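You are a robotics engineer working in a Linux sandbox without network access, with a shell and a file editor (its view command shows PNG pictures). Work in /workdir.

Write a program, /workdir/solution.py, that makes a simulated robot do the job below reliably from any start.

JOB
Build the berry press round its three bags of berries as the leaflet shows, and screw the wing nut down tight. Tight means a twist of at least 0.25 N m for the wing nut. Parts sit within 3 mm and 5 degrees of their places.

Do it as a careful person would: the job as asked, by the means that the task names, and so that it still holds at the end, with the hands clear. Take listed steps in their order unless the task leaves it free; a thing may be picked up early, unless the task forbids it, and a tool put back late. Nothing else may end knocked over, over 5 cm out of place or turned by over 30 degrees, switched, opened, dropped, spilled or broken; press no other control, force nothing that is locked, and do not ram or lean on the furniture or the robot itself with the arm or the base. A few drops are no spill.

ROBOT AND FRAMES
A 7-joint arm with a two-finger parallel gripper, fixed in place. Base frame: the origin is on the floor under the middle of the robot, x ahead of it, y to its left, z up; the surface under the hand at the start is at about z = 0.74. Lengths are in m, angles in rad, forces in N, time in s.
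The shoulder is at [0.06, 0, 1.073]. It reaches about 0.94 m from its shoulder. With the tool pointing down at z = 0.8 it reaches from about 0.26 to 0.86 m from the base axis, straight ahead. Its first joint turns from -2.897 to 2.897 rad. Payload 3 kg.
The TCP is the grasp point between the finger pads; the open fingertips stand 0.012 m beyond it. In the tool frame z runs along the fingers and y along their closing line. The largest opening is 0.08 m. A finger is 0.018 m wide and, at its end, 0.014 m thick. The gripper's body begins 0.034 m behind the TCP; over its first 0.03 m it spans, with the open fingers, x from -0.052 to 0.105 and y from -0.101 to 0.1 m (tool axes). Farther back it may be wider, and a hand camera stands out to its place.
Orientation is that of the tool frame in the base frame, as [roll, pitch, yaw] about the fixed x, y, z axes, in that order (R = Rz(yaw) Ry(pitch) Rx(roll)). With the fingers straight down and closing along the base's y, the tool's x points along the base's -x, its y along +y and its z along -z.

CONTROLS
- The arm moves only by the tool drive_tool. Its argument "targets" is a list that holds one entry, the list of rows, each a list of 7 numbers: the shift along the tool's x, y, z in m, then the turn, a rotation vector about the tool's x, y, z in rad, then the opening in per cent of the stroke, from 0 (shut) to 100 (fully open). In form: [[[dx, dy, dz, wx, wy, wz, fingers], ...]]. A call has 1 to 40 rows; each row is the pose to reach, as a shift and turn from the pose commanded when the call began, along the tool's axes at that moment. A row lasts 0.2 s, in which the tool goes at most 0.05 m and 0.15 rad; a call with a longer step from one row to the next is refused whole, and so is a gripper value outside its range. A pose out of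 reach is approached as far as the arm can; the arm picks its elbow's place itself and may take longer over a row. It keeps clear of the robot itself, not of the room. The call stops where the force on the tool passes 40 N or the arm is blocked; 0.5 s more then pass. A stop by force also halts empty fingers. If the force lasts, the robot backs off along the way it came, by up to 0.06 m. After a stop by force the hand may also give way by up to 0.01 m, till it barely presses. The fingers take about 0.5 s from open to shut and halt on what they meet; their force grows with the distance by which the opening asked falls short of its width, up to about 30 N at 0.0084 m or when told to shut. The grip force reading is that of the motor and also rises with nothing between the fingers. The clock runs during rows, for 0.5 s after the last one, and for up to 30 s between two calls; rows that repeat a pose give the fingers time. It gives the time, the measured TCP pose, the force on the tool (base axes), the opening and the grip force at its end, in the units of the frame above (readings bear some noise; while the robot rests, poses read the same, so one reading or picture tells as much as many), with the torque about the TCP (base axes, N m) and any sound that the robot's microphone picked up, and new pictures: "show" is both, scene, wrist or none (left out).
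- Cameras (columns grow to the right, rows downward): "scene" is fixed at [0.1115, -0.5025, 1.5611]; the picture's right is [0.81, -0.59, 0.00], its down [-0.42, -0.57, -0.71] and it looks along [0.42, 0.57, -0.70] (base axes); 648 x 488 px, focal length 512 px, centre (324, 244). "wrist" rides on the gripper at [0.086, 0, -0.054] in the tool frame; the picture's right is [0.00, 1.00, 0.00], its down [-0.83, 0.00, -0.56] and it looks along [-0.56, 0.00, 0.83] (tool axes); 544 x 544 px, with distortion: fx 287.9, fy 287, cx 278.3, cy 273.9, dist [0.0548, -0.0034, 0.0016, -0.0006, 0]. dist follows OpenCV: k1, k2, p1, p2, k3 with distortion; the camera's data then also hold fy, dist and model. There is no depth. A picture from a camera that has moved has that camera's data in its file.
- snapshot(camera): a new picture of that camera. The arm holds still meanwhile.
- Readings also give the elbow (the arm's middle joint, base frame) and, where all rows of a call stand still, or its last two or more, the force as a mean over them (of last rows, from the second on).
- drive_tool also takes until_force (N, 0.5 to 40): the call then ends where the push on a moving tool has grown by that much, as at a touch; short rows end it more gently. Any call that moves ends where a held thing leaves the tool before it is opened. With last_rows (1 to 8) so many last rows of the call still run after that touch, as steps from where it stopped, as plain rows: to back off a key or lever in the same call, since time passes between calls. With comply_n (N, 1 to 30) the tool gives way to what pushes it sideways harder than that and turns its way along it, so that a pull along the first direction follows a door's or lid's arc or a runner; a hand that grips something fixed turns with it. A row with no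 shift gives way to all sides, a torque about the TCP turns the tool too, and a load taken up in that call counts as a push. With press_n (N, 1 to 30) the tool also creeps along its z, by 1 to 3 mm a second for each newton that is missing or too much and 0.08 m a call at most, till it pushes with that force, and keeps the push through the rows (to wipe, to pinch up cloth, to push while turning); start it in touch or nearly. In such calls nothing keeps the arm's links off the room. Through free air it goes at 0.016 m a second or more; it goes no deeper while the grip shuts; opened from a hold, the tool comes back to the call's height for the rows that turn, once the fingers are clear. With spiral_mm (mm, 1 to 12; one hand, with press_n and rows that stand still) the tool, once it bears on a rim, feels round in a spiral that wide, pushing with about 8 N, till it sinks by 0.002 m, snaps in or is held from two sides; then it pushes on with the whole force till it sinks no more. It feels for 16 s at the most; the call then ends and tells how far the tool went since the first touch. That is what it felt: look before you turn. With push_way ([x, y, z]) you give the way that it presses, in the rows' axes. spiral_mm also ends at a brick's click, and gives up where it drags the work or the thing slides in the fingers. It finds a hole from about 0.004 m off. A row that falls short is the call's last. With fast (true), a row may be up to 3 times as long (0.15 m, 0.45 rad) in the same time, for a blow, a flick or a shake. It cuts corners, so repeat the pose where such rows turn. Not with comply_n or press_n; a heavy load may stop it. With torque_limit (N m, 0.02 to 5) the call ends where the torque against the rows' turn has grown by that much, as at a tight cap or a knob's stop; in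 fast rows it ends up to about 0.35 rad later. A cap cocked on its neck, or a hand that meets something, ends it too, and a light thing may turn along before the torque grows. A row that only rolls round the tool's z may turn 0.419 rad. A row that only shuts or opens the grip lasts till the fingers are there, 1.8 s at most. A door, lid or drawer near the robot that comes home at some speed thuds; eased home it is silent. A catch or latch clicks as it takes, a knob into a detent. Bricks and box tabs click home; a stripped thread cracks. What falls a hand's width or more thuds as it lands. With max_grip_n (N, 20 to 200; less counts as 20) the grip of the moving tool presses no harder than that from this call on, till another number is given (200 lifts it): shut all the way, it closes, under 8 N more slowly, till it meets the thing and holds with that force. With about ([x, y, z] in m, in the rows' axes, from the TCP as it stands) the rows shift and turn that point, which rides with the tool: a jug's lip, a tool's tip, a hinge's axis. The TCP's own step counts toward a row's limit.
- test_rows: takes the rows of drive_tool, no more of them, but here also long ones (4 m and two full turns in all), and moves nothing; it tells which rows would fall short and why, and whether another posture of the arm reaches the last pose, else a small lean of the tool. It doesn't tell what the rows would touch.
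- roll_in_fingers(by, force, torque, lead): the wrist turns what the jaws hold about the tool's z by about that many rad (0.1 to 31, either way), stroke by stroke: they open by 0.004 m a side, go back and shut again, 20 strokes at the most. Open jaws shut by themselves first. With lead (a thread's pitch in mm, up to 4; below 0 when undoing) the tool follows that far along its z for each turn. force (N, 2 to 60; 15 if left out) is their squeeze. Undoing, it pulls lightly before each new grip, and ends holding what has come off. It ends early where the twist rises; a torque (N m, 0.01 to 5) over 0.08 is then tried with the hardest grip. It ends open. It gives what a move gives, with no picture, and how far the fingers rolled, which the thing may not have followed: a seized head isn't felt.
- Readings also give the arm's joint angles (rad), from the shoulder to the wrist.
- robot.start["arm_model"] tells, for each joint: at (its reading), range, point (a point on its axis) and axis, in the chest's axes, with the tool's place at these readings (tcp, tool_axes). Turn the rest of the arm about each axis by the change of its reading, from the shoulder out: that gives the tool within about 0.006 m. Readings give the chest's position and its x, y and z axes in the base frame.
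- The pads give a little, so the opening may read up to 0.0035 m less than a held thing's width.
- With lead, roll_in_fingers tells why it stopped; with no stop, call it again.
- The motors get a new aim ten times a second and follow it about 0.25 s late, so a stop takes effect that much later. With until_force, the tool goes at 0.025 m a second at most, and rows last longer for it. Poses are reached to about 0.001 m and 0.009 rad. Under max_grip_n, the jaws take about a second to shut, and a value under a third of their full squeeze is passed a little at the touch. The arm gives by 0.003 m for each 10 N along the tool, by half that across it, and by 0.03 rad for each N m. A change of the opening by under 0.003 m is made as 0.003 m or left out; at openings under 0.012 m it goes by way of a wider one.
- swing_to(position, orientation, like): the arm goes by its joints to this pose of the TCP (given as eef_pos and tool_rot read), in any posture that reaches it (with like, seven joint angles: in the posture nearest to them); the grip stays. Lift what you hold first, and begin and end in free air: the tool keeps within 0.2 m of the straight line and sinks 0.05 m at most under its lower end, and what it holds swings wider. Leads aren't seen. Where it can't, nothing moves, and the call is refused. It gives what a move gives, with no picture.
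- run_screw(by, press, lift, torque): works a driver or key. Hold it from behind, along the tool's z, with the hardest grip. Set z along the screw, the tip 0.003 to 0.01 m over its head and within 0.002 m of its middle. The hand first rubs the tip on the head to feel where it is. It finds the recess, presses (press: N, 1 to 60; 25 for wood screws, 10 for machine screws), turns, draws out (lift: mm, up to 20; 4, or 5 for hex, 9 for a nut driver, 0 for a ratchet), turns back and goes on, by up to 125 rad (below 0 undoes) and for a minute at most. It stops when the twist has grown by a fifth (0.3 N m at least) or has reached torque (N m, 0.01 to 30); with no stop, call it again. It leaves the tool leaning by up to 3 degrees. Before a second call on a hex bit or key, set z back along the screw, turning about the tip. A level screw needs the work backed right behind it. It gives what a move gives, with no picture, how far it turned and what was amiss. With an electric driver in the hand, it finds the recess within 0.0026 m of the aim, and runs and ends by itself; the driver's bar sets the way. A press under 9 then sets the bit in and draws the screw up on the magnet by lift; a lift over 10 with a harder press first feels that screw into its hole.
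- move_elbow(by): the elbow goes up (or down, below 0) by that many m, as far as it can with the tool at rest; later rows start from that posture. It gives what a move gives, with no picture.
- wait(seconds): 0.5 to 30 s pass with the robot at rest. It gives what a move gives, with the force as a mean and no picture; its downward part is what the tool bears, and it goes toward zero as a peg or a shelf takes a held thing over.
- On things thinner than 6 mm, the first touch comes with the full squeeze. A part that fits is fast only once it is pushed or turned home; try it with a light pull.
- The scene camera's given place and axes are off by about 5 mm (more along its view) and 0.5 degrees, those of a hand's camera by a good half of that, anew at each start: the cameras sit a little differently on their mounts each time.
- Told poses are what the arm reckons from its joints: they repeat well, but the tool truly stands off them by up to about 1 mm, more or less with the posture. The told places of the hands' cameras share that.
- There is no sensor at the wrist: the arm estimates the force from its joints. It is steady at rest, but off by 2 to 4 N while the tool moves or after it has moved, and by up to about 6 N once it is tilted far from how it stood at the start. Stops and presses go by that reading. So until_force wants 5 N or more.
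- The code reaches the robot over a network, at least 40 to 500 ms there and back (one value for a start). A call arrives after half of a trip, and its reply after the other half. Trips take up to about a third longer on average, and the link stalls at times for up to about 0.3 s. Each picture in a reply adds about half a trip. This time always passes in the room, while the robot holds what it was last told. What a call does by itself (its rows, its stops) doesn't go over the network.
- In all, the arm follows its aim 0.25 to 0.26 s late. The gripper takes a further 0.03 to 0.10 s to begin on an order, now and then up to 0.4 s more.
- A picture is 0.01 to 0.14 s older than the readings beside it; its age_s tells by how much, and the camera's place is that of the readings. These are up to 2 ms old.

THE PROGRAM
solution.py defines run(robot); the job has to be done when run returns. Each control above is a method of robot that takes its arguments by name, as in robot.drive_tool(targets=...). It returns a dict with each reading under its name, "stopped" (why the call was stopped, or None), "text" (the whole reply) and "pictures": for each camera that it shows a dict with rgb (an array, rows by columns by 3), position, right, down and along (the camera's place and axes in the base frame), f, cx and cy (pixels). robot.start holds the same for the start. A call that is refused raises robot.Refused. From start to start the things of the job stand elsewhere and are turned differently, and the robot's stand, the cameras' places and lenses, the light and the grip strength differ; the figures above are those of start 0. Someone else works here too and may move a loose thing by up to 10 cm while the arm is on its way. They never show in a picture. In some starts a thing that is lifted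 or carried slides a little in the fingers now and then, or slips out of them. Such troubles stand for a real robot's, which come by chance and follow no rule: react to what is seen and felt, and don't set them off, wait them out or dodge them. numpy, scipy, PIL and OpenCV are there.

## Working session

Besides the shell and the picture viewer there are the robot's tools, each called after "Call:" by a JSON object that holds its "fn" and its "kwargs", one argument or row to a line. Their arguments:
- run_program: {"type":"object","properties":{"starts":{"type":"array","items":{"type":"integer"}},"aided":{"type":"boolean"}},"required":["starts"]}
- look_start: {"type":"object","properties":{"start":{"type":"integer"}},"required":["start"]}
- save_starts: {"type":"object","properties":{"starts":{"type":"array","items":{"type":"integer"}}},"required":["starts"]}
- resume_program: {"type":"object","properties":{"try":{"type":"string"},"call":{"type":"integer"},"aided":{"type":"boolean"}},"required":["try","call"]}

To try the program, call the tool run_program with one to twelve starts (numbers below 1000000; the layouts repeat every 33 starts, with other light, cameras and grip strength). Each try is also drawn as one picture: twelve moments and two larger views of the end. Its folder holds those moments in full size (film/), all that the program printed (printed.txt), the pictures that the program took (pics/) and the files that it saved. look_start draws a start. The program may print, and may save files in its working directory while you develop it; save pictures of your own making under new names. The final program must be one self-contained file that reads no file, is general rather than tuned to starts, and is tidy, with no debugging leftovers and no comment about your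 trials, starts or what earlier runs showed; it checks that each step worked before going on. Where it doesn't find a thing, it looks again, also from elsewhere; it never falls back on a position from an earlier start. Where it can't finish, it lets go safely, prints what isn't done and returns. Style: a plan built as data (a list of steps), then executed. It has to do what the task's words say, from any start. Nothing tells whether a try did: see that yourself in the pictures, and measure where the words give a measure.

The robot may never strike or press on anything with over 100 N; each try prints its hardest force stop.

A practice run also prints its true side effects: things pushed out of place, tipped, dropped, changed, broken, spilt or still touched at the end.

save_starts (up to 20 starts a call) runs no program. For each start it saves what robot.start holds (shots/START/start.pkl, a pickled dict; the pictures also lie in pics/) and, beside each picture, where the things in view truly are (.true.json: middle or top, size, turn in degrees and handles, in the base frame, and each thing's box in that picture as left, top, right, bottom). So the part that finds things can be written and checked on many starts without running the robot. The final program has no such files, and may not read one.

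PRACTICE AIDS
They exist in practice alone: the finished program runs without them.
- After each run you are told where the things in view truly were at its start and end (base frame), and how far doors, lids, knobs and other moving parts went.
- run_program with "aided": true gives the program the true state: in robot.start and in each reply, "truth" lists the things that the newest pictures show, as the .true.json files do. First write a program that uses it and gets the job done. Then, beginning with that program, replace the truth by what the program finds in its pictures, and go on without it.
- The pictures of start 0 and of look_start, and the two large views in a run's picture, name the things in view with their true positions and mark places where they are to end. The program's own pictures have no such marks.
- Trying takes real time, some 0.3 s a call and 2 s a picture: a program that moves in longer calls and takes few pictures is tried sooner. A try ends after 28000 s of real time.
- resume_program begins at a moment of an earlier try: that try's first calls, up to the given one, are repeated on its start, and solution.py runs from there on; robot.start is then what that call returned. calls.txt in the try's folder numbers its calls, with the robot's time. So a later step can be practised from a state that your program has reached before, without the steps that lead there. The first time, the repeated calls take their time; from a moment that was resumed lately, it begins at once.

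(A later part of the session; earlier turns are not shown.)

```bash
cd /workdir && cat dev/p6_job.py | sed -n 420,954p
```

```text
            still, self.pan = apart(pose, self.pan) < 3 * MM, pose
            return still
        self.find_pan()
        return False

    def find_pan(self):
        for turn, distance in ((0.0, 0.42), (90 * DEG, 0.42), (170 * DEG, 0.48)):
            pan = self.pan_among([self.look_from(self.viewpoint(self.pan[:3, 3], distance, turn, 0.0))])
            if pan is not None:
                self.pan = pan
                return
        raise Trouble("the pan is not to be seen")

    def close_look(self, thing, hand):
        """Measures a loose thing from two places over the hand's grip on it, and from farther off if in doubt; tells whether it is there."""
        part, others = thing.part, self.scenery(thing)
        aside = min((shifted(hand, side * hand[:3, 1] + 0.1 * UP) for side in (-0.045, 0.045)), key=stretch)
        views = [self.look_from(aside), self.look_from(shifted(hand, 0.07 * UP))]
        if part in FALLEN + AWKWARD:
            score, pose = anneal(views, part.shape, thing.pose, others)
        else:
            score, pose = self.best_fit(views, thing, 0.025)
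            if score < part.sure:
                wide = [self.look_from(self.viewpoint(thing.pose[:3, 3], 0.29, turn, 0.0)) for turn in (150 * DEG, 20 * DEG)]
                score, pose = max((score, pose), self.best_fit(wide, thing, 0.1), key=lambda fit: fit[0])
                if score > part.least:
                    pose, _ = refine(views + wide, part.shape, pose, others, ANYHOW)
        if score < part.least:
            return False
        if tilt_of(pose) < 3 * DEG:
            z = self.ground(pose) if pose[2, 3] < self.ground(pose) + 3 * MM else pose[2, 3]
            pose, _ = refine(views, part.shape, upright(*pose[:2, 3], z, yaw_of(pose)), others, RESTING)
        thing.pose = turned_like(pose, thing.pose, part.shape.period)
        return True

    def best_fit(self, views, thing, half):
        """The score and pose of the best fit to the views within this distance of where the thing was."""
        shape, others = thing.part.shape, self.scenery(thing)
        levels = {round(z, 3) for z in (thing.pose[2, 3], self.ground(thing.pose))}
        guesses = [pose for z in levels for _, pose in sightings(views[-1], shape, z, thing.pose[:3, 3], half, others, 2)]
        if thing.part in TO_TIP:
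            guesses.append(track(views[-1], shape, thing.pose, others, ROLLS, RESTING, thing.pose)[0])
        fits = [triangulate(views, shape, pose, others) for pose in guesses]
        return max((fit for fit in fits if fit[1][2, 3] > TABLE - 8 * MM), key=lambda fit: fit[0], default=(0.0, None))

    def look_down_on(self, bag):
        """Measures a lying bag from straight above; tells whether it is there."""
        view = self.look_from(self.viewpoint(bag.pose[:3, 3], 0.27, 160 * DEG))
        found = sightings(view, LYING_BAG, self.ground(bag.pose), bag.pose[:3, 3], 0.05, self.scenery(bag), 4)
        if not found or found[0][0] < 0.4:
            return False
        bag.pose = turned_like(found[0][1], bag.pose, math.pi)
        if bag.part is LAID_OUT:
            bag.pose = max((bag.pose @ upright(yaw=end) for end in BOTH_WAYS), key=self.ring_score)
        return True

    def ring_score(self, bag):
        """Looks at one end of a laid-out bag for the ring that ties its head."""
        view = self.look_from(shifted(bag @ LAID_OUT.grips[0], 0.05 * UP))
        return view.scores(BAG.top, bag @ LAID_OUT.righted @ step_of(RING_SHIFTS), view.sharp).max()

    # -------- taking a part

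    def next_loose(self, part):
        """The nearest of its kind, the awkward ones last; but the farthest bag, so that the tray is drawn near only once."""
        if not any(thing.part.kind is part for thing in self.loose):
            self.survey()
        things = [thing for thing in self.loose if thing.part.kind is part]
        if not things:
            self.mirages = []
            self.leads = self.leads[1:] or [*sorted(self.trays, key=lambda tray: -tray[1, 3])[:1], self.pan, *FOREGROUND]
            raise Trouble(f"no {part.shape.name} is to be seen")
        return min(things, key=lambda t: (t.part is not part, len(t.missed), apart(t.pose, frame(SHOULDER)) * (-1 if part is BAGS else 1)))

    def in_the_way(self, thing, hand):
        """The standing staves that keep the hand from a toppled bag."""
        staves = [t for t in self.loose if t.part is STAVES and thing.part is TOPPLED]
        body = carry(hand, np.vstack([WRIST, hand_points(thing.part.opening)]))
        return [t for t in staves if clearance(body, [(STAVE, t.pose)]) < 8 * MM]

    def choose_grip(self, thing, nearer=np.zeros(3)):
        """The hand's best pose for taking the thing, if it and its surroundings were shifted by nearer.

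        Staves make way for a toppled bag. A fallen stave with no good grip counts as awkward from then on.
        """
        part = thing.part
        things = [(SLOT if shape is STAVE and part is TOPPLED else shape, shifted(pose, nearer)) for shape, pose in self.scenery(thing)]

        def preference(hand):
            room = wrist_room(hand, things)
            way_down = np.vstack([carry(hand, hand_points(part.opening)) + rise * MM * UP for rise in (9, 18, 27)])
            if min(room, clearance(way_down, things)) < MM:
                return math.inf
            return (300 * hand[2, 3] + max(0.0, 10 * MM - room) / MM + 3 * len(self.in_the_way(thing, shifted(hand, -nearer)))
                    + 8 * sum((hand[:3, 1] @ missed[:3, 1]) ** 2 for missed in thing.missed))

        hands = shifted(grip_frame(thing), nearer) @ np.array(part.grips)
        best = self.handiest(hands, part.opening, things, preference)
        if best is None and part in FALLEN:
            thing.part = AWKWARD[FALLEN.index(part)]
            return self.choose_grip(thing, nearer)
        return None if best is None else hands[best]

    def fetch(self, part):
        """Takes a part of this kind; what has fallen is set right first, and what is in the way is set aside."""
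        blockers = []
        for _ in range(20):
            if self.held and self.held.part is part:
                return
            if self.held:
                self.set_down()
            thing = blockers[0] if blockers else self.next_loose(part)
            if self.choose_grip(thing) is None and self.draw_near(thing):
                blockers = []
                continue
            try:
                hand = self.home_in(thing)
            except Trouble:     # the table is to be looked over again, without this sighting
                self.mirages.append(thing)
                if thing.part.kind is STAVES and (not self.leads or thing.part is STAVES and self.tray_under(thing.pose) is None):
                    self.note_loss(part, thing.pose)
                self.loose = []
                raise
            blockers = self.in_the_way(thing, hand)
            if thing.part in TO_TIP:
                self.tip_over(thing, hand)
            elif not blockers:
                self.grasp(thing, hand)
        raise Trouble(f"the {part.shape.name} cannot be set right")

    def home_in(self, thing):
        """Looks closely until the hand is over the thing; gives the hand's pose for the grip."""
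        hand, name = self.choose_grip(thing), thing.part.shape.name
        for _ in range(4):
            if hand is None or len(thing.missed) > 2:
                break
            expected, self.arm.opening = thing.pose, thing.part.opening
            if not (self.look_down_on(thing) if thing.part.shape is LYING_BAG else self.close_look(thing, hand)):
                raise Trouble(f"the {name} is not where it was seen")
            hand = self.choose_grip(thing)
            if hand is not None and apart(thing.pose, expected) < 15 * MM:
                return hand
        raise Trouble(f"the hand cannot get at the {name}")

    def lower_onto(self, thing, hand):
        """Brings the open fingers down beside the thing; tells whether they got there."""
        above = carry(thing.pose, thing.part.shape.hull)[:, 2].max() - carry(hand, hand_points(0.0))[:, 2].min() + 6 * MM
        self.arm.opening = thing.part.opening
        if angle_between(hand, self.arm.aim) > 10 * DEG or apart(hand, self.arm.aim) > 0.02:
            self.travel(shifted(hand, max(above, 0.07) * UP))
        self.go(at_height(hand, self.arm.aim[2, 3]), shifted(hand, above * UP), step=0.02)
        self.arm.centre(np.zeros(3), hand[:3, 3])
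        if apart(self.arm.pose, hand) < 3 * MM:
            self.arm.feel((hand[2, 3] - self.arm.pose[2, 3]) * UP, 10)
        return self.arm.pose[2, 3] - hand[2, 3] < 3 * MM

    def grasp(self, thing, hand):
        part = thing.part
        lowered = self.lower_onto(thing, hand)
        if lowered:
            self.arm.jaws(0.0)
        if not (lowered and -3.5 * MM < self.arm.gap - part.width < 3.5 * MM + part.askew):
            self.arm.jaws(part.opening)
            self.go(shifted(self.arm.aim, 0.05 * UP), step=0.02)
            thing.missed += (hand,)
            raise Trouble(f"the fingers missed the {part.shape.name}")
        self.loose.remove(thing)
        self.taken_from, self.mirages = grip_frame(thing), []
        self.held = Thing(part, inverse(at_height(hand, self.arm.pose[2, 3])) @ self.taken_from)
        if part.holder and self.tray_under(thing.pose) is not None and all(apart(thing.pose, pose) > 0.04 for _, pose in self.holders):
            self.holders.append((part.holder, thing.pose))
        self.go(shifted(self.arm.aim, 0.025 * UP), step=0.01, rest=0)

    def tip_over(self, thing, hand):
        """Leads the part's upper rear corner along an arc about its front edge, until it falls onto its next face."""
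        lever = rear_corner(thing.part.shape) * [2, 0, 1] - TIPPING_DEPTH * UP
        arc = [spin([0, angle, 0]) @ lever - lever + (TIPPING_GAP, 0, 0) for angle in np.arange(0, 65, 8) * DEG]
        if self.lower_onto(thing, hand):
            self.go(*(shifted(hand, thing.pose[:3, :3] @ by) for by in arc), step=2 * MM, rest=0)
        self.go(shifted(self.arm.aim, 0.05 * UP), step=0.02)
        thing.part, thing.pose = thing.part.becomes, thing.pose @ thing.part.righted

    def watch_held(self, view):
        """Measures how the part sits in the fingers."""
        part = self.held.part
        pose, score = track(view, part.shape, view.hand @ self.held.pose, self.press(), SLIDES, part.wobble, view.hand)
        if part is STAVES:
            pose, _ = refine([view], FOOTED_STAVE, swung_to_foot(view, pose), [], part.wobble, view.hand, reaches=(2.0, 1.5))
        if score > 0.3:
            self.held.pose = inverse(view.hand) @ pose

    def bare_place(self):
        """A roomy place for the part in the hand: on the table before the trays, or on the nearest tray."""
        part, places = self.held.part, []
        body = np.vstack([WRIST, hand_points(part.width), hand_points(part.opening)])
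        tray = min(self.trays, key=lambda pose: apart(pose, self.taken_from), default=None)
        for place in [tray @ spot for spot in part.spots] if part.spots and tray is not None else BARE_PLACES:
            hands = [place @ inverse(self.held.pose @ part.righted)]
            if part is TOPPLED:     # either end may turn out to be the head
                hands += [place @ upright(yaw=end) @ LAID_OUT.grips[0] for end in BOTH_WAYS]
            aslant = abs(abs(twist(hands[-1])) - 98 * DEG)      # the wrist turns over most easily sideways
            if aslant < 36 * DEG and all(reachable(hand) and 0.29 < stretch(hand) < EASY_STRETCH for hand in hands):
                points = np.vstack([carry(hands[0] @ self.held.pose, part.shape.hull), *(carry(hand, body) for hand in hands)])
                run_out = (0.0, 0.03, 0.06) if part in ON_SIDE else (0.0,)
                room = min(clearance(points + ahead * place[:3, 0], self.scenery()) for ahead in run_out)
                if room > 5 * MM:
                    places.append((min(room, 0.04) + 0.25 * min(apart(place, frame()), 0.54) - 0.02 * aslant, place))
        if not places:
            raise Trouble(f"there is no room to set the {part.shape.name} down")
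        return max(places, key=lambda option: option[0])[1]

    def set_down(self):
        """Sets the part in the hand down in the open; for a fallen one the hand turns over as far as it takes to right it."""
        part = self.held.part
        if part in FALLEN and inverse(self.held.pose)[0, 3] < 0:
            self.held.pose, self.taken_from = (pose @ upright(yaw=math.pi) for pose in (self.held.pose, self.taken_from))
        place = self.bare_place()
        hand = place @ inverse(self.held.pose @ part.righted)
        erect = hand_at(hand[:3, 3] + 0.12 * UP, tilt_and_yaw(hand)[1])
        self.travel(erect)
        self.go(shifted(hand, 0.08 * UP))
        if part is STAVES or part in FALLEN:
            self.watch_held(self.arm.look())
            hand = place @ inverse(self.held.pose @ part.righted)
        self.go(shifted(hand, 8 * MM * UP), step=0.02)
        self.arm.feel(-(14 * MM + part.askew / 2) * UP, 7)
        self.check_hold()
        self.release()
        self.loose.append(Thing(part.becomes or part, place))
        if part in AWKWARD:     # it may have turned in the jaws, so it is looked for anew
            self.note_loss(part, place)
            self.loose = []
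        self.go(erect)

    # -------- the tray

    def slide_tray(self, tray, distance):
        """Hooks both fingertips on the tray's near rim and slides it along its length; gives its new pose."""
        start, rim = (-0.148, -0.155) if distance < 0 else (-0.19, -0.179)
        hand = tray @ hand_at((start, 0, 0.0185), 0.0, -8 * DEG)
        self.arm.opening = 0.06
        self.travel(shifted(hand, 0.03 * UP))
        self.arm.feel(-0.03 * UP)
        if self.arm.pose[2, 3] < hand[2, 3] + 4 * MM:
            self.arm.feel((rim - start + distance) * tray[:3, 0], 30)
            self.arm.shift(-math.copysign(6 * MM, distance) * tray[:3, 0])
        self.go(shifted(self.arm.aim, 0.05 * UP), step=0.02)
        moved = self.find_tray(tray @ upright(distance / 2))
        self.holders = [(shape, moved @ inverse(tray) @ pose if apart(pose, tray) < 0.2 else pose) for shape, pose in self.holders]
        if apart(moved, tray) < abs(distance) / 4:
            self.loose = []
            raise Trouble("the tray did not slide")
        return moved

    def find_tray(self, tray):
        """Measures a tray that is near the given pose."""
        view = self.look_from(self.viewpoint(tray[:3, 3], 0.4, 0.0, 0.0))
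        found = sightings(view, TRAY, TABLE, tray[:3, 3], 0.13, self.press(), 3)
        if not found or found[0][0] < 0.4:
            raise Trouble("the tray is not to be seen")
        tray = turned_like(found[0][1], upright(), math.pi)
        self.trays = [pose for pose in self.trays if apart(pose, tray) > 0.25] + [tray]
        return tray

    def draw_near(self, thing):
        """Pulls the tray towards the robot, if that brings the thing on it within reach; tells whether it did."""
        tray = self.tray_under(thing.pose)
        pulls = () if tray is None else np.arange(0.01, tray[0, 3] - 0.42, 0.01)        # any farther, and it would overhang the table
        distance = next((pull for pull in pulls if self.choose_grip(thing, -pull * tray[:3, 0]) is not None), None)
        if distance is None:
            return False
        tray = self.find_tray(tray)
        self.tray_home = tray if self.tray_home is None else self.tray_home
        self.slide_tray(tray, -distance - 0.015)
        self.survey()
        return True

    def return_tray(self):
        """Pushes a tray that was drawn near back to its place."""
        if self.tray_home is None:
            return
        tray = self.find_tray(min(self.trays + [self.tray_home @ upright(-0.1)], key=lambda pose: apart(pose, self.tray_home)))
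        for _ in range(3):
            distance = (inverse(tray) @ self.tray_home)[0, 3]
            if distance < 0.02:
                self.tray_home = None
                return
            tray = self.slide_tray(tray, distance - 0.008)
        raise Trouble("the tray did not slide back")

    # -------- fitting a part

    def lowest(self, seat):
        """How low the held part's underside can go at its seat before the hand would touch the press."""
        part = self.held.part
        points = carry(self.pan @ seat @ inverse(self.held.pose), hand_points(part.width + 12 * MM))
        for rise in np.arange(-3, 30, 0.5) * MM:
            if clearance(points + rise * UP, self.press()) > part.room:
                return seat[2, 3] + rise
        return math.inf

    def choose_turn(self, seat):
        """The seat, turned in the one of its equal ways that suits the hand best."""
        part = self.held.part
        seats = [seat @ upright(yaw=turn) for turn in part.turns]
        hands = [self.pan @ at_height(pose, max(pose[2, 3], part.engaged)) @ inverse(self.held.pose) for pose in seats]

        def preference(hand):
            cost = 0.0 if reachable(at_height(hand, self.safe_height(hand, True))) else math.inf
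            if part is NUTS:        # leaves the wrist room for half a turn
                cost += 5 * abs(twist(hand) - 135 * DEG)
            return cost

        best = self.handiest(hands, part.width + 12 * MM, self.press(), preference)
        if best is None:
            raise Trouble(f"the hand cannot bring the {part.shape.name} to its place")
        return seats[best]

    def hover(self, seat, height):
        return self.pan @ at_height(seat, height) @ inverse(self.held.pose)

    def insert(self, seat):
        """Lowers the held part into its seat, until it may be let go; gives the seat as turned."""
        part = self.held.part
        for aside in SEARCH:
            seat = self.choose_turn(seat)
            self.travel(self.hover(seat, SPINDLE_TOP + 0.02))
            view = self.arm.look()
            self.watch_held(view)
            if not self.watch_pan(view):
                continue
            self.go(self.hover(seat, SPINDLE_TOP + 0.02), self.hover(seat, part.entry + 8 * MM), step=0.03)
            if part.entry < SPINDLE_TOP and not self.watch_pan(self.arm.look()):
                continue
            self.arm.centre(self.held.pose[:3, 3], carry(self.pan @ seat, aside * part.play))
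            self.arm.feel((TABLE + self.lowest(seat) - self.underside()) * UP)
            self.check_hold()
            if self.underside() < TABLE + part.engaged:
                return seat
            self.go(shifted(self.arm.aim, (TABLE + part.entry + 8 * MM - self.underside()) * UP), step=0.01)
        raise Trouble(f"the {part.shape.name} does not go into its place")

    def underside(self):
        return (self.arm.pose @ self.held.pose)[2, 3]

    def release(self):
        self.arm.jaws(self.held.part.width + self.held.part.askew + 12 * MM)
        self.held = None
        self.go(shifted(self.arm.aim, 0.02 * UP), shifted(self.arm.aim, 0.085 * UP), step=0.02, rest=1)

    def inspect(self, part, seat):
        """Looks whether the part sits in its seat, and mends small faults; if it sits askew, it counts as loose again."""
        sigma = (3 * MM, 3 * MM, 1e-5, 1e-5, 1e-5, 1e-5) if part is BAGS else (1.5 * MM, 1.5 * MM, 3 * MM, 0.02, 0.02, 0.03)
        middle = part.shape.hull[:, 2].max() / 2 * UP
        askew = []
        for turn in (None, 0.0, 120 * DEG, 0.0, 120 * DEG):
            if turn is not None:
                self.travel(self.viewpoint(carry(self.pan @ seat, 2 * middle), 0.22, turn, 0.0))
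            view = self.arm.look()
            self.built.append(Thing(part, seat))
            try:
                still = self.watch_pan(view)
            finally:
                self.built.pop()
            goal = self.pan @ seat
            pose, score = track(view, part.shape, goal, self.press(), NUDGES if part is BAGS else PERCHES, sigma)
            if not still or score < 0.35:
                continue
            off = carry(pose, middle) - carry(goal, middle)
            skew = tilt_of(pose) if part is NUTS else angle_between(turned_like(pose, goal, part.shape.period), goal)
            miss = np.linalg.norm(off) if skew < 4.5 * DEG else math.inf
            if miss < part.tolerance or part is STAVES and miss < 9 * MM and self.tap_home(goal):
                self.built.append(Thing(part, seat))
                return
            if part is HOOPS and miss < 9 * MM and abs(off[2]) < 2 * MM:
                self.centre_hoop(goal, off * [1, 1, 0])
                continue
            askew.append(Thing(part, pose))
            if len(askew) == 2:
                break
        self.loose += askew[-1:]
        raise Trouble(f"the {part.shape.name} does not sit in its place")

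    def centre_hoop(self, goal, off):
        """Pushes the hoop back to the middle from outside, with the shut fingertips."""
        angle = math.atan2(off[1], off[0])
        hands = [hand_at(goal[:3, 3] + 89.6 * MM * heading(angle) + 25 * MM * UP, angle + turn) for turn in BOTH_WAYS]
        best = self.handiest(hands, 0.0, self.press())
        if best is not None:
            back = off + 6 * MM * heading(angle)
            self.arm.opening = 0.0
            self.travel(shifted(hands[best], back))
            self.arm.feel(hands[best][:3, 3] - self.arm.pose[:3, 3], 8)
            self.go(shifted(self.arm.aim, back), shifted(self.arm.aim, back + 0.06 * UP), step=0.02)

    def tap_home(self, stave):
        """Presses on the stave's top with the shut fingertips; tells whether it then stands at its full depth."""
        hand = min((stave @ hand_at(127 * MM * UP, yaw) for yaw in BOTH_WAYS),
                   key=lambda hand: angle_between(hand, self.arm.aim) + 9 * (not reachable(hand)))
        self.arm.opening = 0.0
        self.travel(shifted(hand, 0.02 * UP))
        self.arm.feel(-0.022 * UP, 14)
        height = self.arm.pose[2, 3] - hand[2, 3]
        self.go(shifted(hand, 0.05 * UP), step=0.02)
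        return height < 1.5 * MM

    def fit(self, part, seat):
        self.fetch(part)
        seat = self.insert(seat)
        self.release()
        self.inspect(part, seat)

    # -------- the nut

    def start_nut(self, part, seat):
        """Sets the nut on the spindle and gives it its first half turn."""
        self.fetch(part)
        self.insert(seat)
        self.half_turn(0.2)
        seat = self.nut_in_hand()
        self.release()
        self.inspect(part, seat)

    def nut_in_hand(self):
        pose = inverse(self.pan) @ self.arm.pose @ self.held.pose
        return upright(z=pose[2, 3], yaw=yaw_of(pose))

    def half_turn(self, step):
        """Turns the held nut clockwise as far as the wrist goes; tells whether it met resistance."""
        return self.arm.roll(min(math.pi, twist(self.arm.aim) - TWIST_RANGE[0]), step, press_n=5, torque_limit=TIGHT)

    def watch_nut(self, nut):
        """Looks at the nut from above, the wrist wound back; gives the hand's pose for the next grip."""
        def grip():
            return max((self.pan @ nut.pose @ grip for grip in nut.part.grips), key=lambda hand: twist(hand) * reachable(hand))

        for _ in range(4):
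            above = shifted(grip(), 0.03 * UP)
            if apart(above, self.arm.aim) < 0.01:
                self.arm.roll(twist(self.arm.aim) - twist(above), 0.4)
            else:
                self.travel(above)
            view = self.arm.look()
            if self.watch_pan(view):
                pose, score = track(view, NUT, self.pan @ nut.pose, self.press()[:-1], TURNS, (MM, MM, 3 * MM, 0.01, 0.01, 1.0))
                if score > 0.35:
                    pose = inverse(self.pan) @ pose
                    nut.pose = upright(z=pose[2, 3], yaw=yaw_of(pose))
                    return grip()
        raise Trouble("the nut is not to be seen on the spindle")

    def screw_down(self, seat_height):
        """Runs the nut down by half turns, with a look before each new grip, and tightens it."""
        arm, nut, tight = self.arm, self.built[-1], False
        for _ in range(24):
            hand = self.watch_nut(nut)
            down = nut.pose[2, 3] < seat_height + 2.2 * MM
            if tight and down:
                return
            arm.settle()
            self.go(shifted(hand, 0.03 * UP))
            arm.feel(-0.03 * UP, 12)
            if arm.pose[2, 3] < hand[2, 3] + 3 * MM:
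                arm.jaws(0.0)
            if abs(arm.gap - nut.part.width) < 3.5 * MM:
                self.held = Thing(nut.part, inverse(hand) @ self.pan @ nut.pose)
                stopped = self.half_turn(0.15 if down else 0.3)
                tight = stopped and down and self.holds_twist()
                if stopped and not down:
                    arm.roll(max(-math.pi, twist(arm.aim) - TWIST_RANGE[1]), 0.2, torque_limit=2 * TIGHT)
                nut.pose, self.held = self.nut_in_hand(), None
            arm.jaws(nut.part.width + 14 * MM)
            self.go(at_height(arm.aim, hand[2, 3] + 0.03), step=0.02)
        raise Trouble("the nut does not get tight")

    def holds_twist(self):
        """Winds on in small steps until the fingers bear on the wings with well over the twist asked."""
        for _ in range(45):
            if twist(self.arm.aim) < TWIST_RANGE[0] or self.arm.roll(0.022):
                break
            if self.arm.reading["wrist_torque"][2] > TIGHT + 0.1:
                return True
        return False

    # -------- ending

    def let_go(self):
        """Sets down what is still in the hand and leaves the hand clear above the table."""
        if self.held:
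            hand = self.taken_from @ inverse(self.held.pose)
            self.travel(shifted(hand, 0.03 * UP))
            self.arm.feel(-0.032 * UP)
            self.release()
        self.go(at_height(self.arm.aim, max(self.arm.aim[2, 3], TABLE + 0.3)))


def on_ring(radius, angle, z):
    return upright(*(radius * heading(angle))[:2], z, angle + math.pi / 2)


# Seats are in the pan's frame, whose x points to the spout.
PLAN = [
    ("find the pan and the parts", Job.survey, ()),
    ("measure the pan and the camera", Job.calibrate, ()),
    *((f"stand bag {k + 1} between the ribs", Job.fit, (BAGS, on_ring(34 * MM, angle, FLOOR))) for k, angle in enumerate(RIBS + 60 * DEG)),
    *((f"stand stave {k + 1} in its socket", Job.fit, (STAVES, on_ring(69.7 * MM, angle, FLOOR))) for k, angle in enumerate(SOCKETS)),
    ("leave the staves' tray where it stood", Job.return_tray, ()),
    ("put the hoop over the staves", Job.fit, (HOOPS, upright(z=133.5 * MM))),
    ("lay the board on the bags", Job.fit, (BOARDS, upright(z=114 * MM, yaw=math.pi / 2))),
    ("put the block on the board", Job.fit, (BLOCKS, upright(z=142 * MM))),
    ("put the washer on the block", Job.fit, (WASHERS, upright(z=172 * MM))),
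    ("start the wing nut on the spindle", Job.start_nut, (NUTS, upright(z=178 * MM))),
    ("screw the wing nut down tight", Job.screw_down, (178 * MM,)),
    ("leave the other tray where it stood", Job.return_tray, ()),
]
ATTEMPTS = 10


def carry_out(job, name, action, arguments):
    for _ in range(ATTEMPTS):
        try:
            action(job, *arguments)
            return True
        except (Trouble, ValueError, cv2.error) as trouble:
            print(f"{name}: {trouble}")
    return False


def run(robot):
    job = Job(robot)
    left = list(PLAN)
    while left and carry_out(job, *left[0]):
        left.pop(0)
    carry_out(job, "let go", Job.let_go, ())
    print("Not done: " + "; ".join(name for name, *_ in left) if left else "The press is built and the wing nut is tight.")
```

```bash
cd /workdir && cat dev/p1_geo.py dev/p2_shapes.py
```

```text
"""Builds the berry press round its three bags and screws the wing nut down.

Everything is found with the wrist camera by matching edge models of the parts.
Poses are 4 x 4 matrices in the base frame; a part's origin is the middle of its underside.
"""
import itertools
import math
from dataclasses import dataclass

import cv2
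import numpy as np
from scipy.spatial.transform import Rotation

MM = 0.001
DEG = math.pi / 180
UP = np.array([0.0, 0.0, 1.0])
TABLE = 0.74


# ---------------------------------------------------------------- poses

def spin(vector):
    return Rotation.from_rotvec(vector).as_matrix()


def frame(place=(0, 0, 0), axes=np.eye(3)):
    pose = np.eye(4)
    pose[:3, :3], pose[:3, 3] = axes, place
    return pose


def upright(x=0.0, y=0.0, z=0.0, yaw=0.0):
    return frame((x, y, z), spin(UP * yaw))


def step_of(six):
    """Poses for shifts and rotation vectors, one or many."""
    six = np.asarray(six, float)
    pose = np.tile(np.eye(4), six.shape[:-1] + (1, 1))
    pose[..., :3, :3], pose[..., :3, 3] = spin(six[..., 3:]), six[..., :3]
    return pose


def inverse(pose):
    return frame(-pose[:3, :3].T @ pose[:3, 3], pose[:3, :3].T)


def carry(pose, points):
    return points @ np.swapaxes(pose[..., :3, :3], -1, -2) + (pose[:, None, :3, 3] if pose.ndim == 3 else pose[:3, 3])


def shifted(pose, by):
    return frame(pose[:3, 3] + by, pose[:3, :3])


def at_height(pose, z):
    return shifted(pose, UP * (z - pose[2, 3]))


def unit(vector):
    return vector / np.linalg.norm(vector)


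def yaw_of(pose):
    return math.atan2(pose[1, 0], pose[0, 0])


def heading(angle):
    return np.array([math.cos(angle), math.sin(angle), 0.0])


def wrapped(angle, period=2 * math.pi):
    return (angle + period / 2) % period - period / 2


def apart(one, other):
    return float(np.linalg.norm(one[:2, 3] - other[:2, 3]))


def tilt_of(pose):
    return math.acos(min(1.0, pose[2, 2]))


def turned_like(pose, other, period):
    """The pose, turned about its axis as near to the other as its symmetry allows."""
    turn = yaw_of(inverse(pose) @ other)
    return pose @ upright(yaw=turn - (wrapped(turn, period) if period else 0.0))


def hand_at(place, yaw=0.0, lean=0.0):
    """Fingers down, the camera on the side opposite to yaw, the hand leaning towards yaw."""
    return frame(place, spin(UP * yaw) @ spin([0, lean + math.pi, 0]))


def grid(*axes):
    return np.stack(np.meshgrid(*axes, indexing="ij"), -1).reshape(-1, len(axes))


def span(half, step):
    return np.arange(-round(half / step), round(half / step) + 1) * step


# ---------------------------------------------------------------- solids and their edges (sizes in mm)

def line(start, end, spacing=2.5):
    """Points along an edge, each with the edge's direction."""
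    start, end = np.array(start, float), np.array(end, float)
    length = np.linalg.norm(end - start)
    count = max(2, round(length / spacing))
    points = start + ((np.arange(count) + 1.0) / (count + 1))[:, None] * (end - start)
    return np.hstack([points * MM, np.tile((end - start) / length, (count, 1))])


def circle(radius, z, count=None):
    angle = np.linspace(0, 2 * math.pi, count or max(20, round(2.2 * radius)), endpoint=False)
    cos, sin = np.cos(angle), np.sin(angle)
    return np.column_stack([radius * MM * cos, radius * MM * sin, z * MM + 0 * cos, -sin, cos, 0 * cos])


def outline(corners, z, spacing=2.5):
    return np.vstack([line((*a, z), (*b, z), spacing) for a, b in zip(corners, corners[1:] + corners[:1])])


def placed(pose, edges):
    return np.hstack([carry(pose, edges[:, :3]), edges[:, 3:] @ pose[:3, :3].T])


def turned(edges, angles):
    return np.vstack([placed(upright(yaw=angle), edges) for angle in angles])


class Box:
    def __init__(self, x, y, z):
        self.sides = np.array([x, y, z], float)
        self.low, self.high = self.sides.T * MM

    def face(self, level=1):
        (x0, x1), (y0, y1), z = self.sides
        return outline([(x0, y0), (x1, y0), (x1, y1), (x0, y1)], z[level])

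    def edges(self):
        x, y, z = self.sides
        posts = [line((a, b, z[0]), (a, b, z[1]), 4) for a in x for b in y]
        return np.vstack([self.face(0), self.face(1), *posts])

    def distance(self, points):
        out = np.maximum(self.low - points, points - self.high)
        return np.linalg.norm(np.maximum(out, 0), axis=-1) + np.minimum(out.max(-1), 0)

    def hides(self, eye, points, skin):
        way = points - eye + 1e-12
        a, b = (self.low + skin - eye) / way, (self.high - skin - eye) / way
        return np.maximum(np.minimum(a, b).max(1), 0) < np.minimum(np.maximum(a, b).min(1), 1)


class Tube:
    def __init__(self, inner, outer, z):
        self.inner, self.outer, self.low, self.high = inner * MM, outer * MM, z[0] * MM, z[1] * MM

    def edges(self):
        return np.vstack([circle(self.outer / MM, z / MM) for z in (self.low, self.high)])

    def distance(self, points):
        radius = np.hypot(points[..., 0], points[..., 1])
        out = np.stack([np.maximum(radius - self.outer, self.inner - radius if self.inner else -1),
                        np.maximum(self.low - points[..., 2], points[..., 2] - self.high)], -1)
        return np.linalg.norm(np.maximum(out, 0), axis=-1) + np.minimum(out.max(-1), 0)

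    def hides(self, eye, points, skin):
        way = points - eye + 1e-12
        a, b = (self.low + skin - eye[2]) / way[:, 2], (self.high - skin - eye[2]) / way[:, 2]
        first, last = np.maximum(np.minimum(a, b), 0), np.minimum(np.maximum(a, b), 1)
        nearest = np.clip(-(way[:, :2] @ eye[:2]) / (way[:, :2] ** 2).sum(1), first, last)
        radii = [np.linalg.norm(eye[:2] + t[:, None] * way[:, :2], axis=1) for t in (first, last, nearest)]
        return (first < last) & (radii[2] < self.outer - skin) & (np.maximum(*radii[:2]) > self.inner + skin)

    def flanks(self, eye):
        """The two straight edges of the outline as seen from the eye."""
        reach = math.hypot(*eye[:2])
        if reach < 1.05 * self.outer:
            return np.zeros((0, 6))
        side = math.acos(self.outer / reach)
        post = line((self.outer / MM, 0, self.low / MM), (self.outer / MM, 0, self.high / MM))
        return turned(post, math.atan2(eye[1], eye[0]) + np.array([side, -side]))


class Slanted:
    """A solid in another pose."""

    def __init__(self, solid, pose):
        self.solid, self.pose, self.back = solid, pose, inverse(pose)

    def edges(self):
        return placed(self.pose, self.solid.edges())

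    def distance(self, points):
        return self.solid.distance(carry(self.back, points))

    def hides(self, eye, points, skin):
        return self.solid.hides(carry(self.back, eye), carry(self.back, points), skin)

    def flanks(self, eye):
        return placed(self.pose, self.solid.flanks(carry(self.back, eye)))


class Shape:
    """A part: its solids, the level outline by which it is searched, its other edges and its paint.

    period is the turn about its axis after which it looks the same, 0 for a round part.
    """

    def __init__(self, name, solids, top, more=(), period=0.0, barrel=None, paint=None, spots=None):
        self.name, self.solids, self.period, self.barrel, self.paint = name, solids, period, barrel, paint
        self.top = np.vstack(top)
        self.angular = bool(np.abs(np.sum(self.top[:, :2] * self.top[:, 3:5], axis=1)).max() > MM)
        self.edges = np.vstack([self.top, *more])
        self.hull = np.vstack([solid.edges()[:, :3] for solid in solids])
        self.spots = None if spots is None else spots[:, :3]

    def edges_from(self, eye):
        return self.edges if self.barrel is None else np.vstack([self.edges, self.barrel.flanks(eye)])


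def clearance(points, things):
    near = [(shape, pose) for shape, pose in things if np.linalg.norm(points[0, :2] - pose[:2, 3]) < 0.36]
    return min([solid.distance(carry(inverse(pose), points)).min() for shape, pose in near for solid in shape.solids], default=1.0)


def overlap(one, other, depth=MM):
    return min(clearance(carry(a[1], a[0].hull), [b]) for a, b in ((one, other), (other, one))) < -depth


SOCKETS = np.arange(10) * 36 * DEG
RIBS = np.arange(3) * 120 * DEG
SOCKET_EDGES = np.vstack([line((r, -w, 51), (r, w, 51), 5) for r, w in ((60.45, 11.5), (64.15, 11.5), (75.2, 15), (79.55, 15))]
                         + [line((65, w, 51), (75, w, 51)) for w in (-17.45, 17.45)])
PAN_MARKS = np.vstack([turned(line((12, w, 44.5), (58, w, 44.5)), RIBS) for w in (-1.5, 1.5)]
                      + [line((106, w, 36), (125, w, 35), 1) for w in (-6.1, 6.1)])
PAN = Shape("pan", [Tube(99.6, 103.75, (36, 56)), Tube(0, 103.75, (28, 36)), Tube(0, 6, (36, 191))],
            [circle(103.75, 56), circle(99.6, 56, 110)], [circle(4.2, 194), turned(SOCKET_EDGES, SOCKETS), PAN_MARKS[::2]],
            period=36 * DEG, paint="red", spots=np.vstack([circle(101.7, 56, 30), circle(89, 36, 60)]))

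TRAY_RIM = [Box((-169, 169), sorted((s * 138, s * 142.5)), (0, 13.4)) for s in (-1, 1)]
TRAY_RIM += [Box(sorted((s * 164.5, s * 169)), (-142.5, 142.5), (0, 13.4)) for s in (-1, 1)]
TRAY = Shape("tray", TRAY_RIM,
             [line((s * 169.2, -125, 13.4), (s * 169.2, 125, 13.4), 4) for s in (-1, 1)]
             + [line((-150, s * 142.5, 13.4), (150, s * 142.5, 13.4), 4) for s in (-1, 1)],
             period=180 * DEG, paint="slate", spots=outline([(-158, -132), (158, -132), (158, 132), (-158, 132)], 4, 20))

BAG = Shape("bag", [Tube(0, 20, (0, 76)), Tube(0, 22, (7.5, 60))], [circle(5.55, 78.4, 28), circle(2.5, 78.4, 16)],
            [circle(20, 76, 30), circle(22, 7.5, 40)], barrel=Tube(0, 23, (12, 66)),
            paint="purple", spots=np.vstack([circle(10, 77, 12), circle(15, 76.5, 20)]))

LYING_BAG = Shape("lying bag", [Box((-38, 38), (-22, 22), (0, 22)), Box((-33, 33), (-14, 14), (0, 44))],
                  [outline([(39, -15), (39, 15), (31, 23), (-31, 23), (-39, 15), (-39, -15), (-31, -23), (31, -23)], 23)],
                  period=180 * DEG, paint="purple", spots=grid(span(25, 5), (-8, 0, 8), [44]) * MM)

POSTS = [(x, y) for x in (-17, 17) for y in (-5, 5)]
STAVE = Shape("stave", [Box((-17, 17), (-5, 5), (0, 113.5)), Box((-15.5, 15.5), (-3.5, 3.5), (0, 115))],
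              [outline([(-17, -5), (17, -5), (17, 5), (-17, 5)], 113.5, 2)],
              [outline([(-15.5, -3.5), (15.5, -3.5), (15.5, 3.5), (-15.5, 3.5)], 115, 3), *(line((*at, 20), (*at, 113), 4) for at in POSTS)],
              period=180 * DEG, paint="wood",
              spots=np.vstack([line((-15, 0, 115), (15, 0, 115))]
                              + [line((x, y, 25), (x, y, 110), 10) for x, y in ((17, 0), (-17, 0), (0, 5), (0, -5))]))

FOOTED_STAVE = Shape("stave", STAVE.solids, [STAVE.edges], [line((x, -4, 2.5), (x, 4, 2.5), 0.5) for x in (-17, 17)])


def fallen_stave(half, height):
    """The ends are sampled densely, since they alone fix the stave along its length."""
    top, bottom = ([line((-57, y, z), (57, y, z), 3) for y in (-half, half)]
                   + [line((x, -0.8 * half, z), (x, 0.8 * half, z), half / count) for x in (-57, 57)] for z, count in ((height, 9), (0, 4)))
    return Shape("fallen stave", [Box((-57, 57), (-half, half), (0, height))], top, bottom, period=180 * DEG, paint="wood",
                 spots=grid(span(50, 10), (-0.6 * half, 0, 0.6 * half), [height]) * MM)


FLAT_STAVE, EDGE_STAVE = fallen_stave(17, 10), fallen_stave(5, 34)

SLOT_PLACES = grid((-73.5, 11.5), span(100, 50), [4]) * MM     # on the tray that holds the staves
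SLOT_WALLS = [Box((-17, 17), y, (0, 21)) for y in ((-10.7, -6.3), (6.3, 10.7))]
SLOT = Shape("slot", SLOT_WALLS, [wall.face() for wall in SLOT_WALLS])

HOOP = Shape("hoop", [Tube(66.7, 81.1, (17.5, 21)), Tube(78, 81.1, (0, 21))], [circle(66.7, 21), circle(81.1, 21)],
             [circle(83, 0, 60)])

BATTENS = [Box((-40, 40), y, (14, 27)) for y in ((-23, -11), (11, 23))]
BOARD = Shape("board", [Tube(6.6, 61.5, (0, 14)), *BATTENS], [circle(61.5, 14), circle(6.6, 14)],
              [circle(61.5, 0, 50), *(batten.face() for batten in BATTENS)],
              period=180 * DEG, paint="wood", spots=circle(53, 14, 40))

BLOCK = Shape("block", [Tube(6.6, 26, (0, 30))], [circle(26, 30), circle(7.7, 30)], [circle(26, 0, 40)],
              barrel=Tube(0, 26, (0, 30)), paint="wood", spots=circle(17, 30))

WASHER = Shape("washer", [Tube(6.6, 20, (0, 6))], [circle(20, 6), circle(7.2, 6)], [circle(20, 0, 30)],
               paint="brass", spots=circle(14, 6))

PEDESTAL = Shape("pedestal", [Tube(0, 12, (-8, 0))], [circle(12, 0)])      # under the washer on its tray

WING_EDGES = np.vstack([line((18, y, 26.5), (36, y, 32.5), 1.5) for y in (-3.7, 3.7)] + [line((41, -3.7, 31), (41, 3.7, 31))])
NUT = Shape("nut", [Tube(6, 16, (0, 26)), Box((16, 41), (-3.7, 3.7), (12, 26)), Box((-41, -16), (-3.7, 3.7), (12, 26))],
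            [circle(16, 26), circle(6.6, 26)], [circle(16, 0, 30), turned(WING_EDGES, (0, math.pi))],
            period=180 * DEG, barrel=Tube(0, 16, (0, 26)), paint="iron",
            spots=np.vstack([circle(12, 26), turned(line((20, 0, 27), (36, 0, 32.5)), (0, math.pi))]))
WING_FACE = [(16, 5), (36.5, 11.5), (38.5, 14), (41, 27), (39.5, 30.5), (36, 32), (16, 26)]
WING_FACES = np.vstack([line((side * x0, 3.7, z0), (side * x1, 3.7, z1), 1.5)
                        for side in (1, -1) for (x0, z0), (x1, z1) in zip(WING_FACE, WING_FACE[1:])])


def tumbled(shape, pitch, roll=0, more=()):
    """The shape resting on its barrel, tipped back by pitch so that its underside faces x; in degrees."""
    radius, height = shape.barrel.outer / MM, shape.barrel.high / MM
    pose = frame(axes=spin([0, -pitch * DEG, 0])) @ upright(z=-shape.barrel.high / 2, yaw=(roll - 90) * DEG)
    pose = shifted(pose, -carry(pose, shape.barrel.edges()[:, :3])[:, 2].min() * UP)
    edges = np.vstack([*(circle(r, z) for r in (radius, 6.6) for z in (0, height)), *more])
    lying = Shape("lying " + shape.name, [Slanted(solid, pose) for solid in shape.solids], [placed(pose, edges)], period=360 * DEG,
                  barrel=Slanted(shape.barrel, pose), paint=shape.paint, spots=placed(pose, circle(radius, height / 2)))
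    edges = lying.edges_from(UP)
    lying.top = edges[~np.any([solid.hides(UP, edges[:, :3], 0.3 * MM) for solid in lying.solids], 0)]
    return lying


LYING_BLOCK = tumbled(BLOCK, 90)
LYING_NUTS = [tumbled(NUT, 90, roll, [WING_FACES]) for roll in (0, -12, 12)]
UPSET_NUT = tumbled(NUT, 154, 0, [WING_FACES])
```

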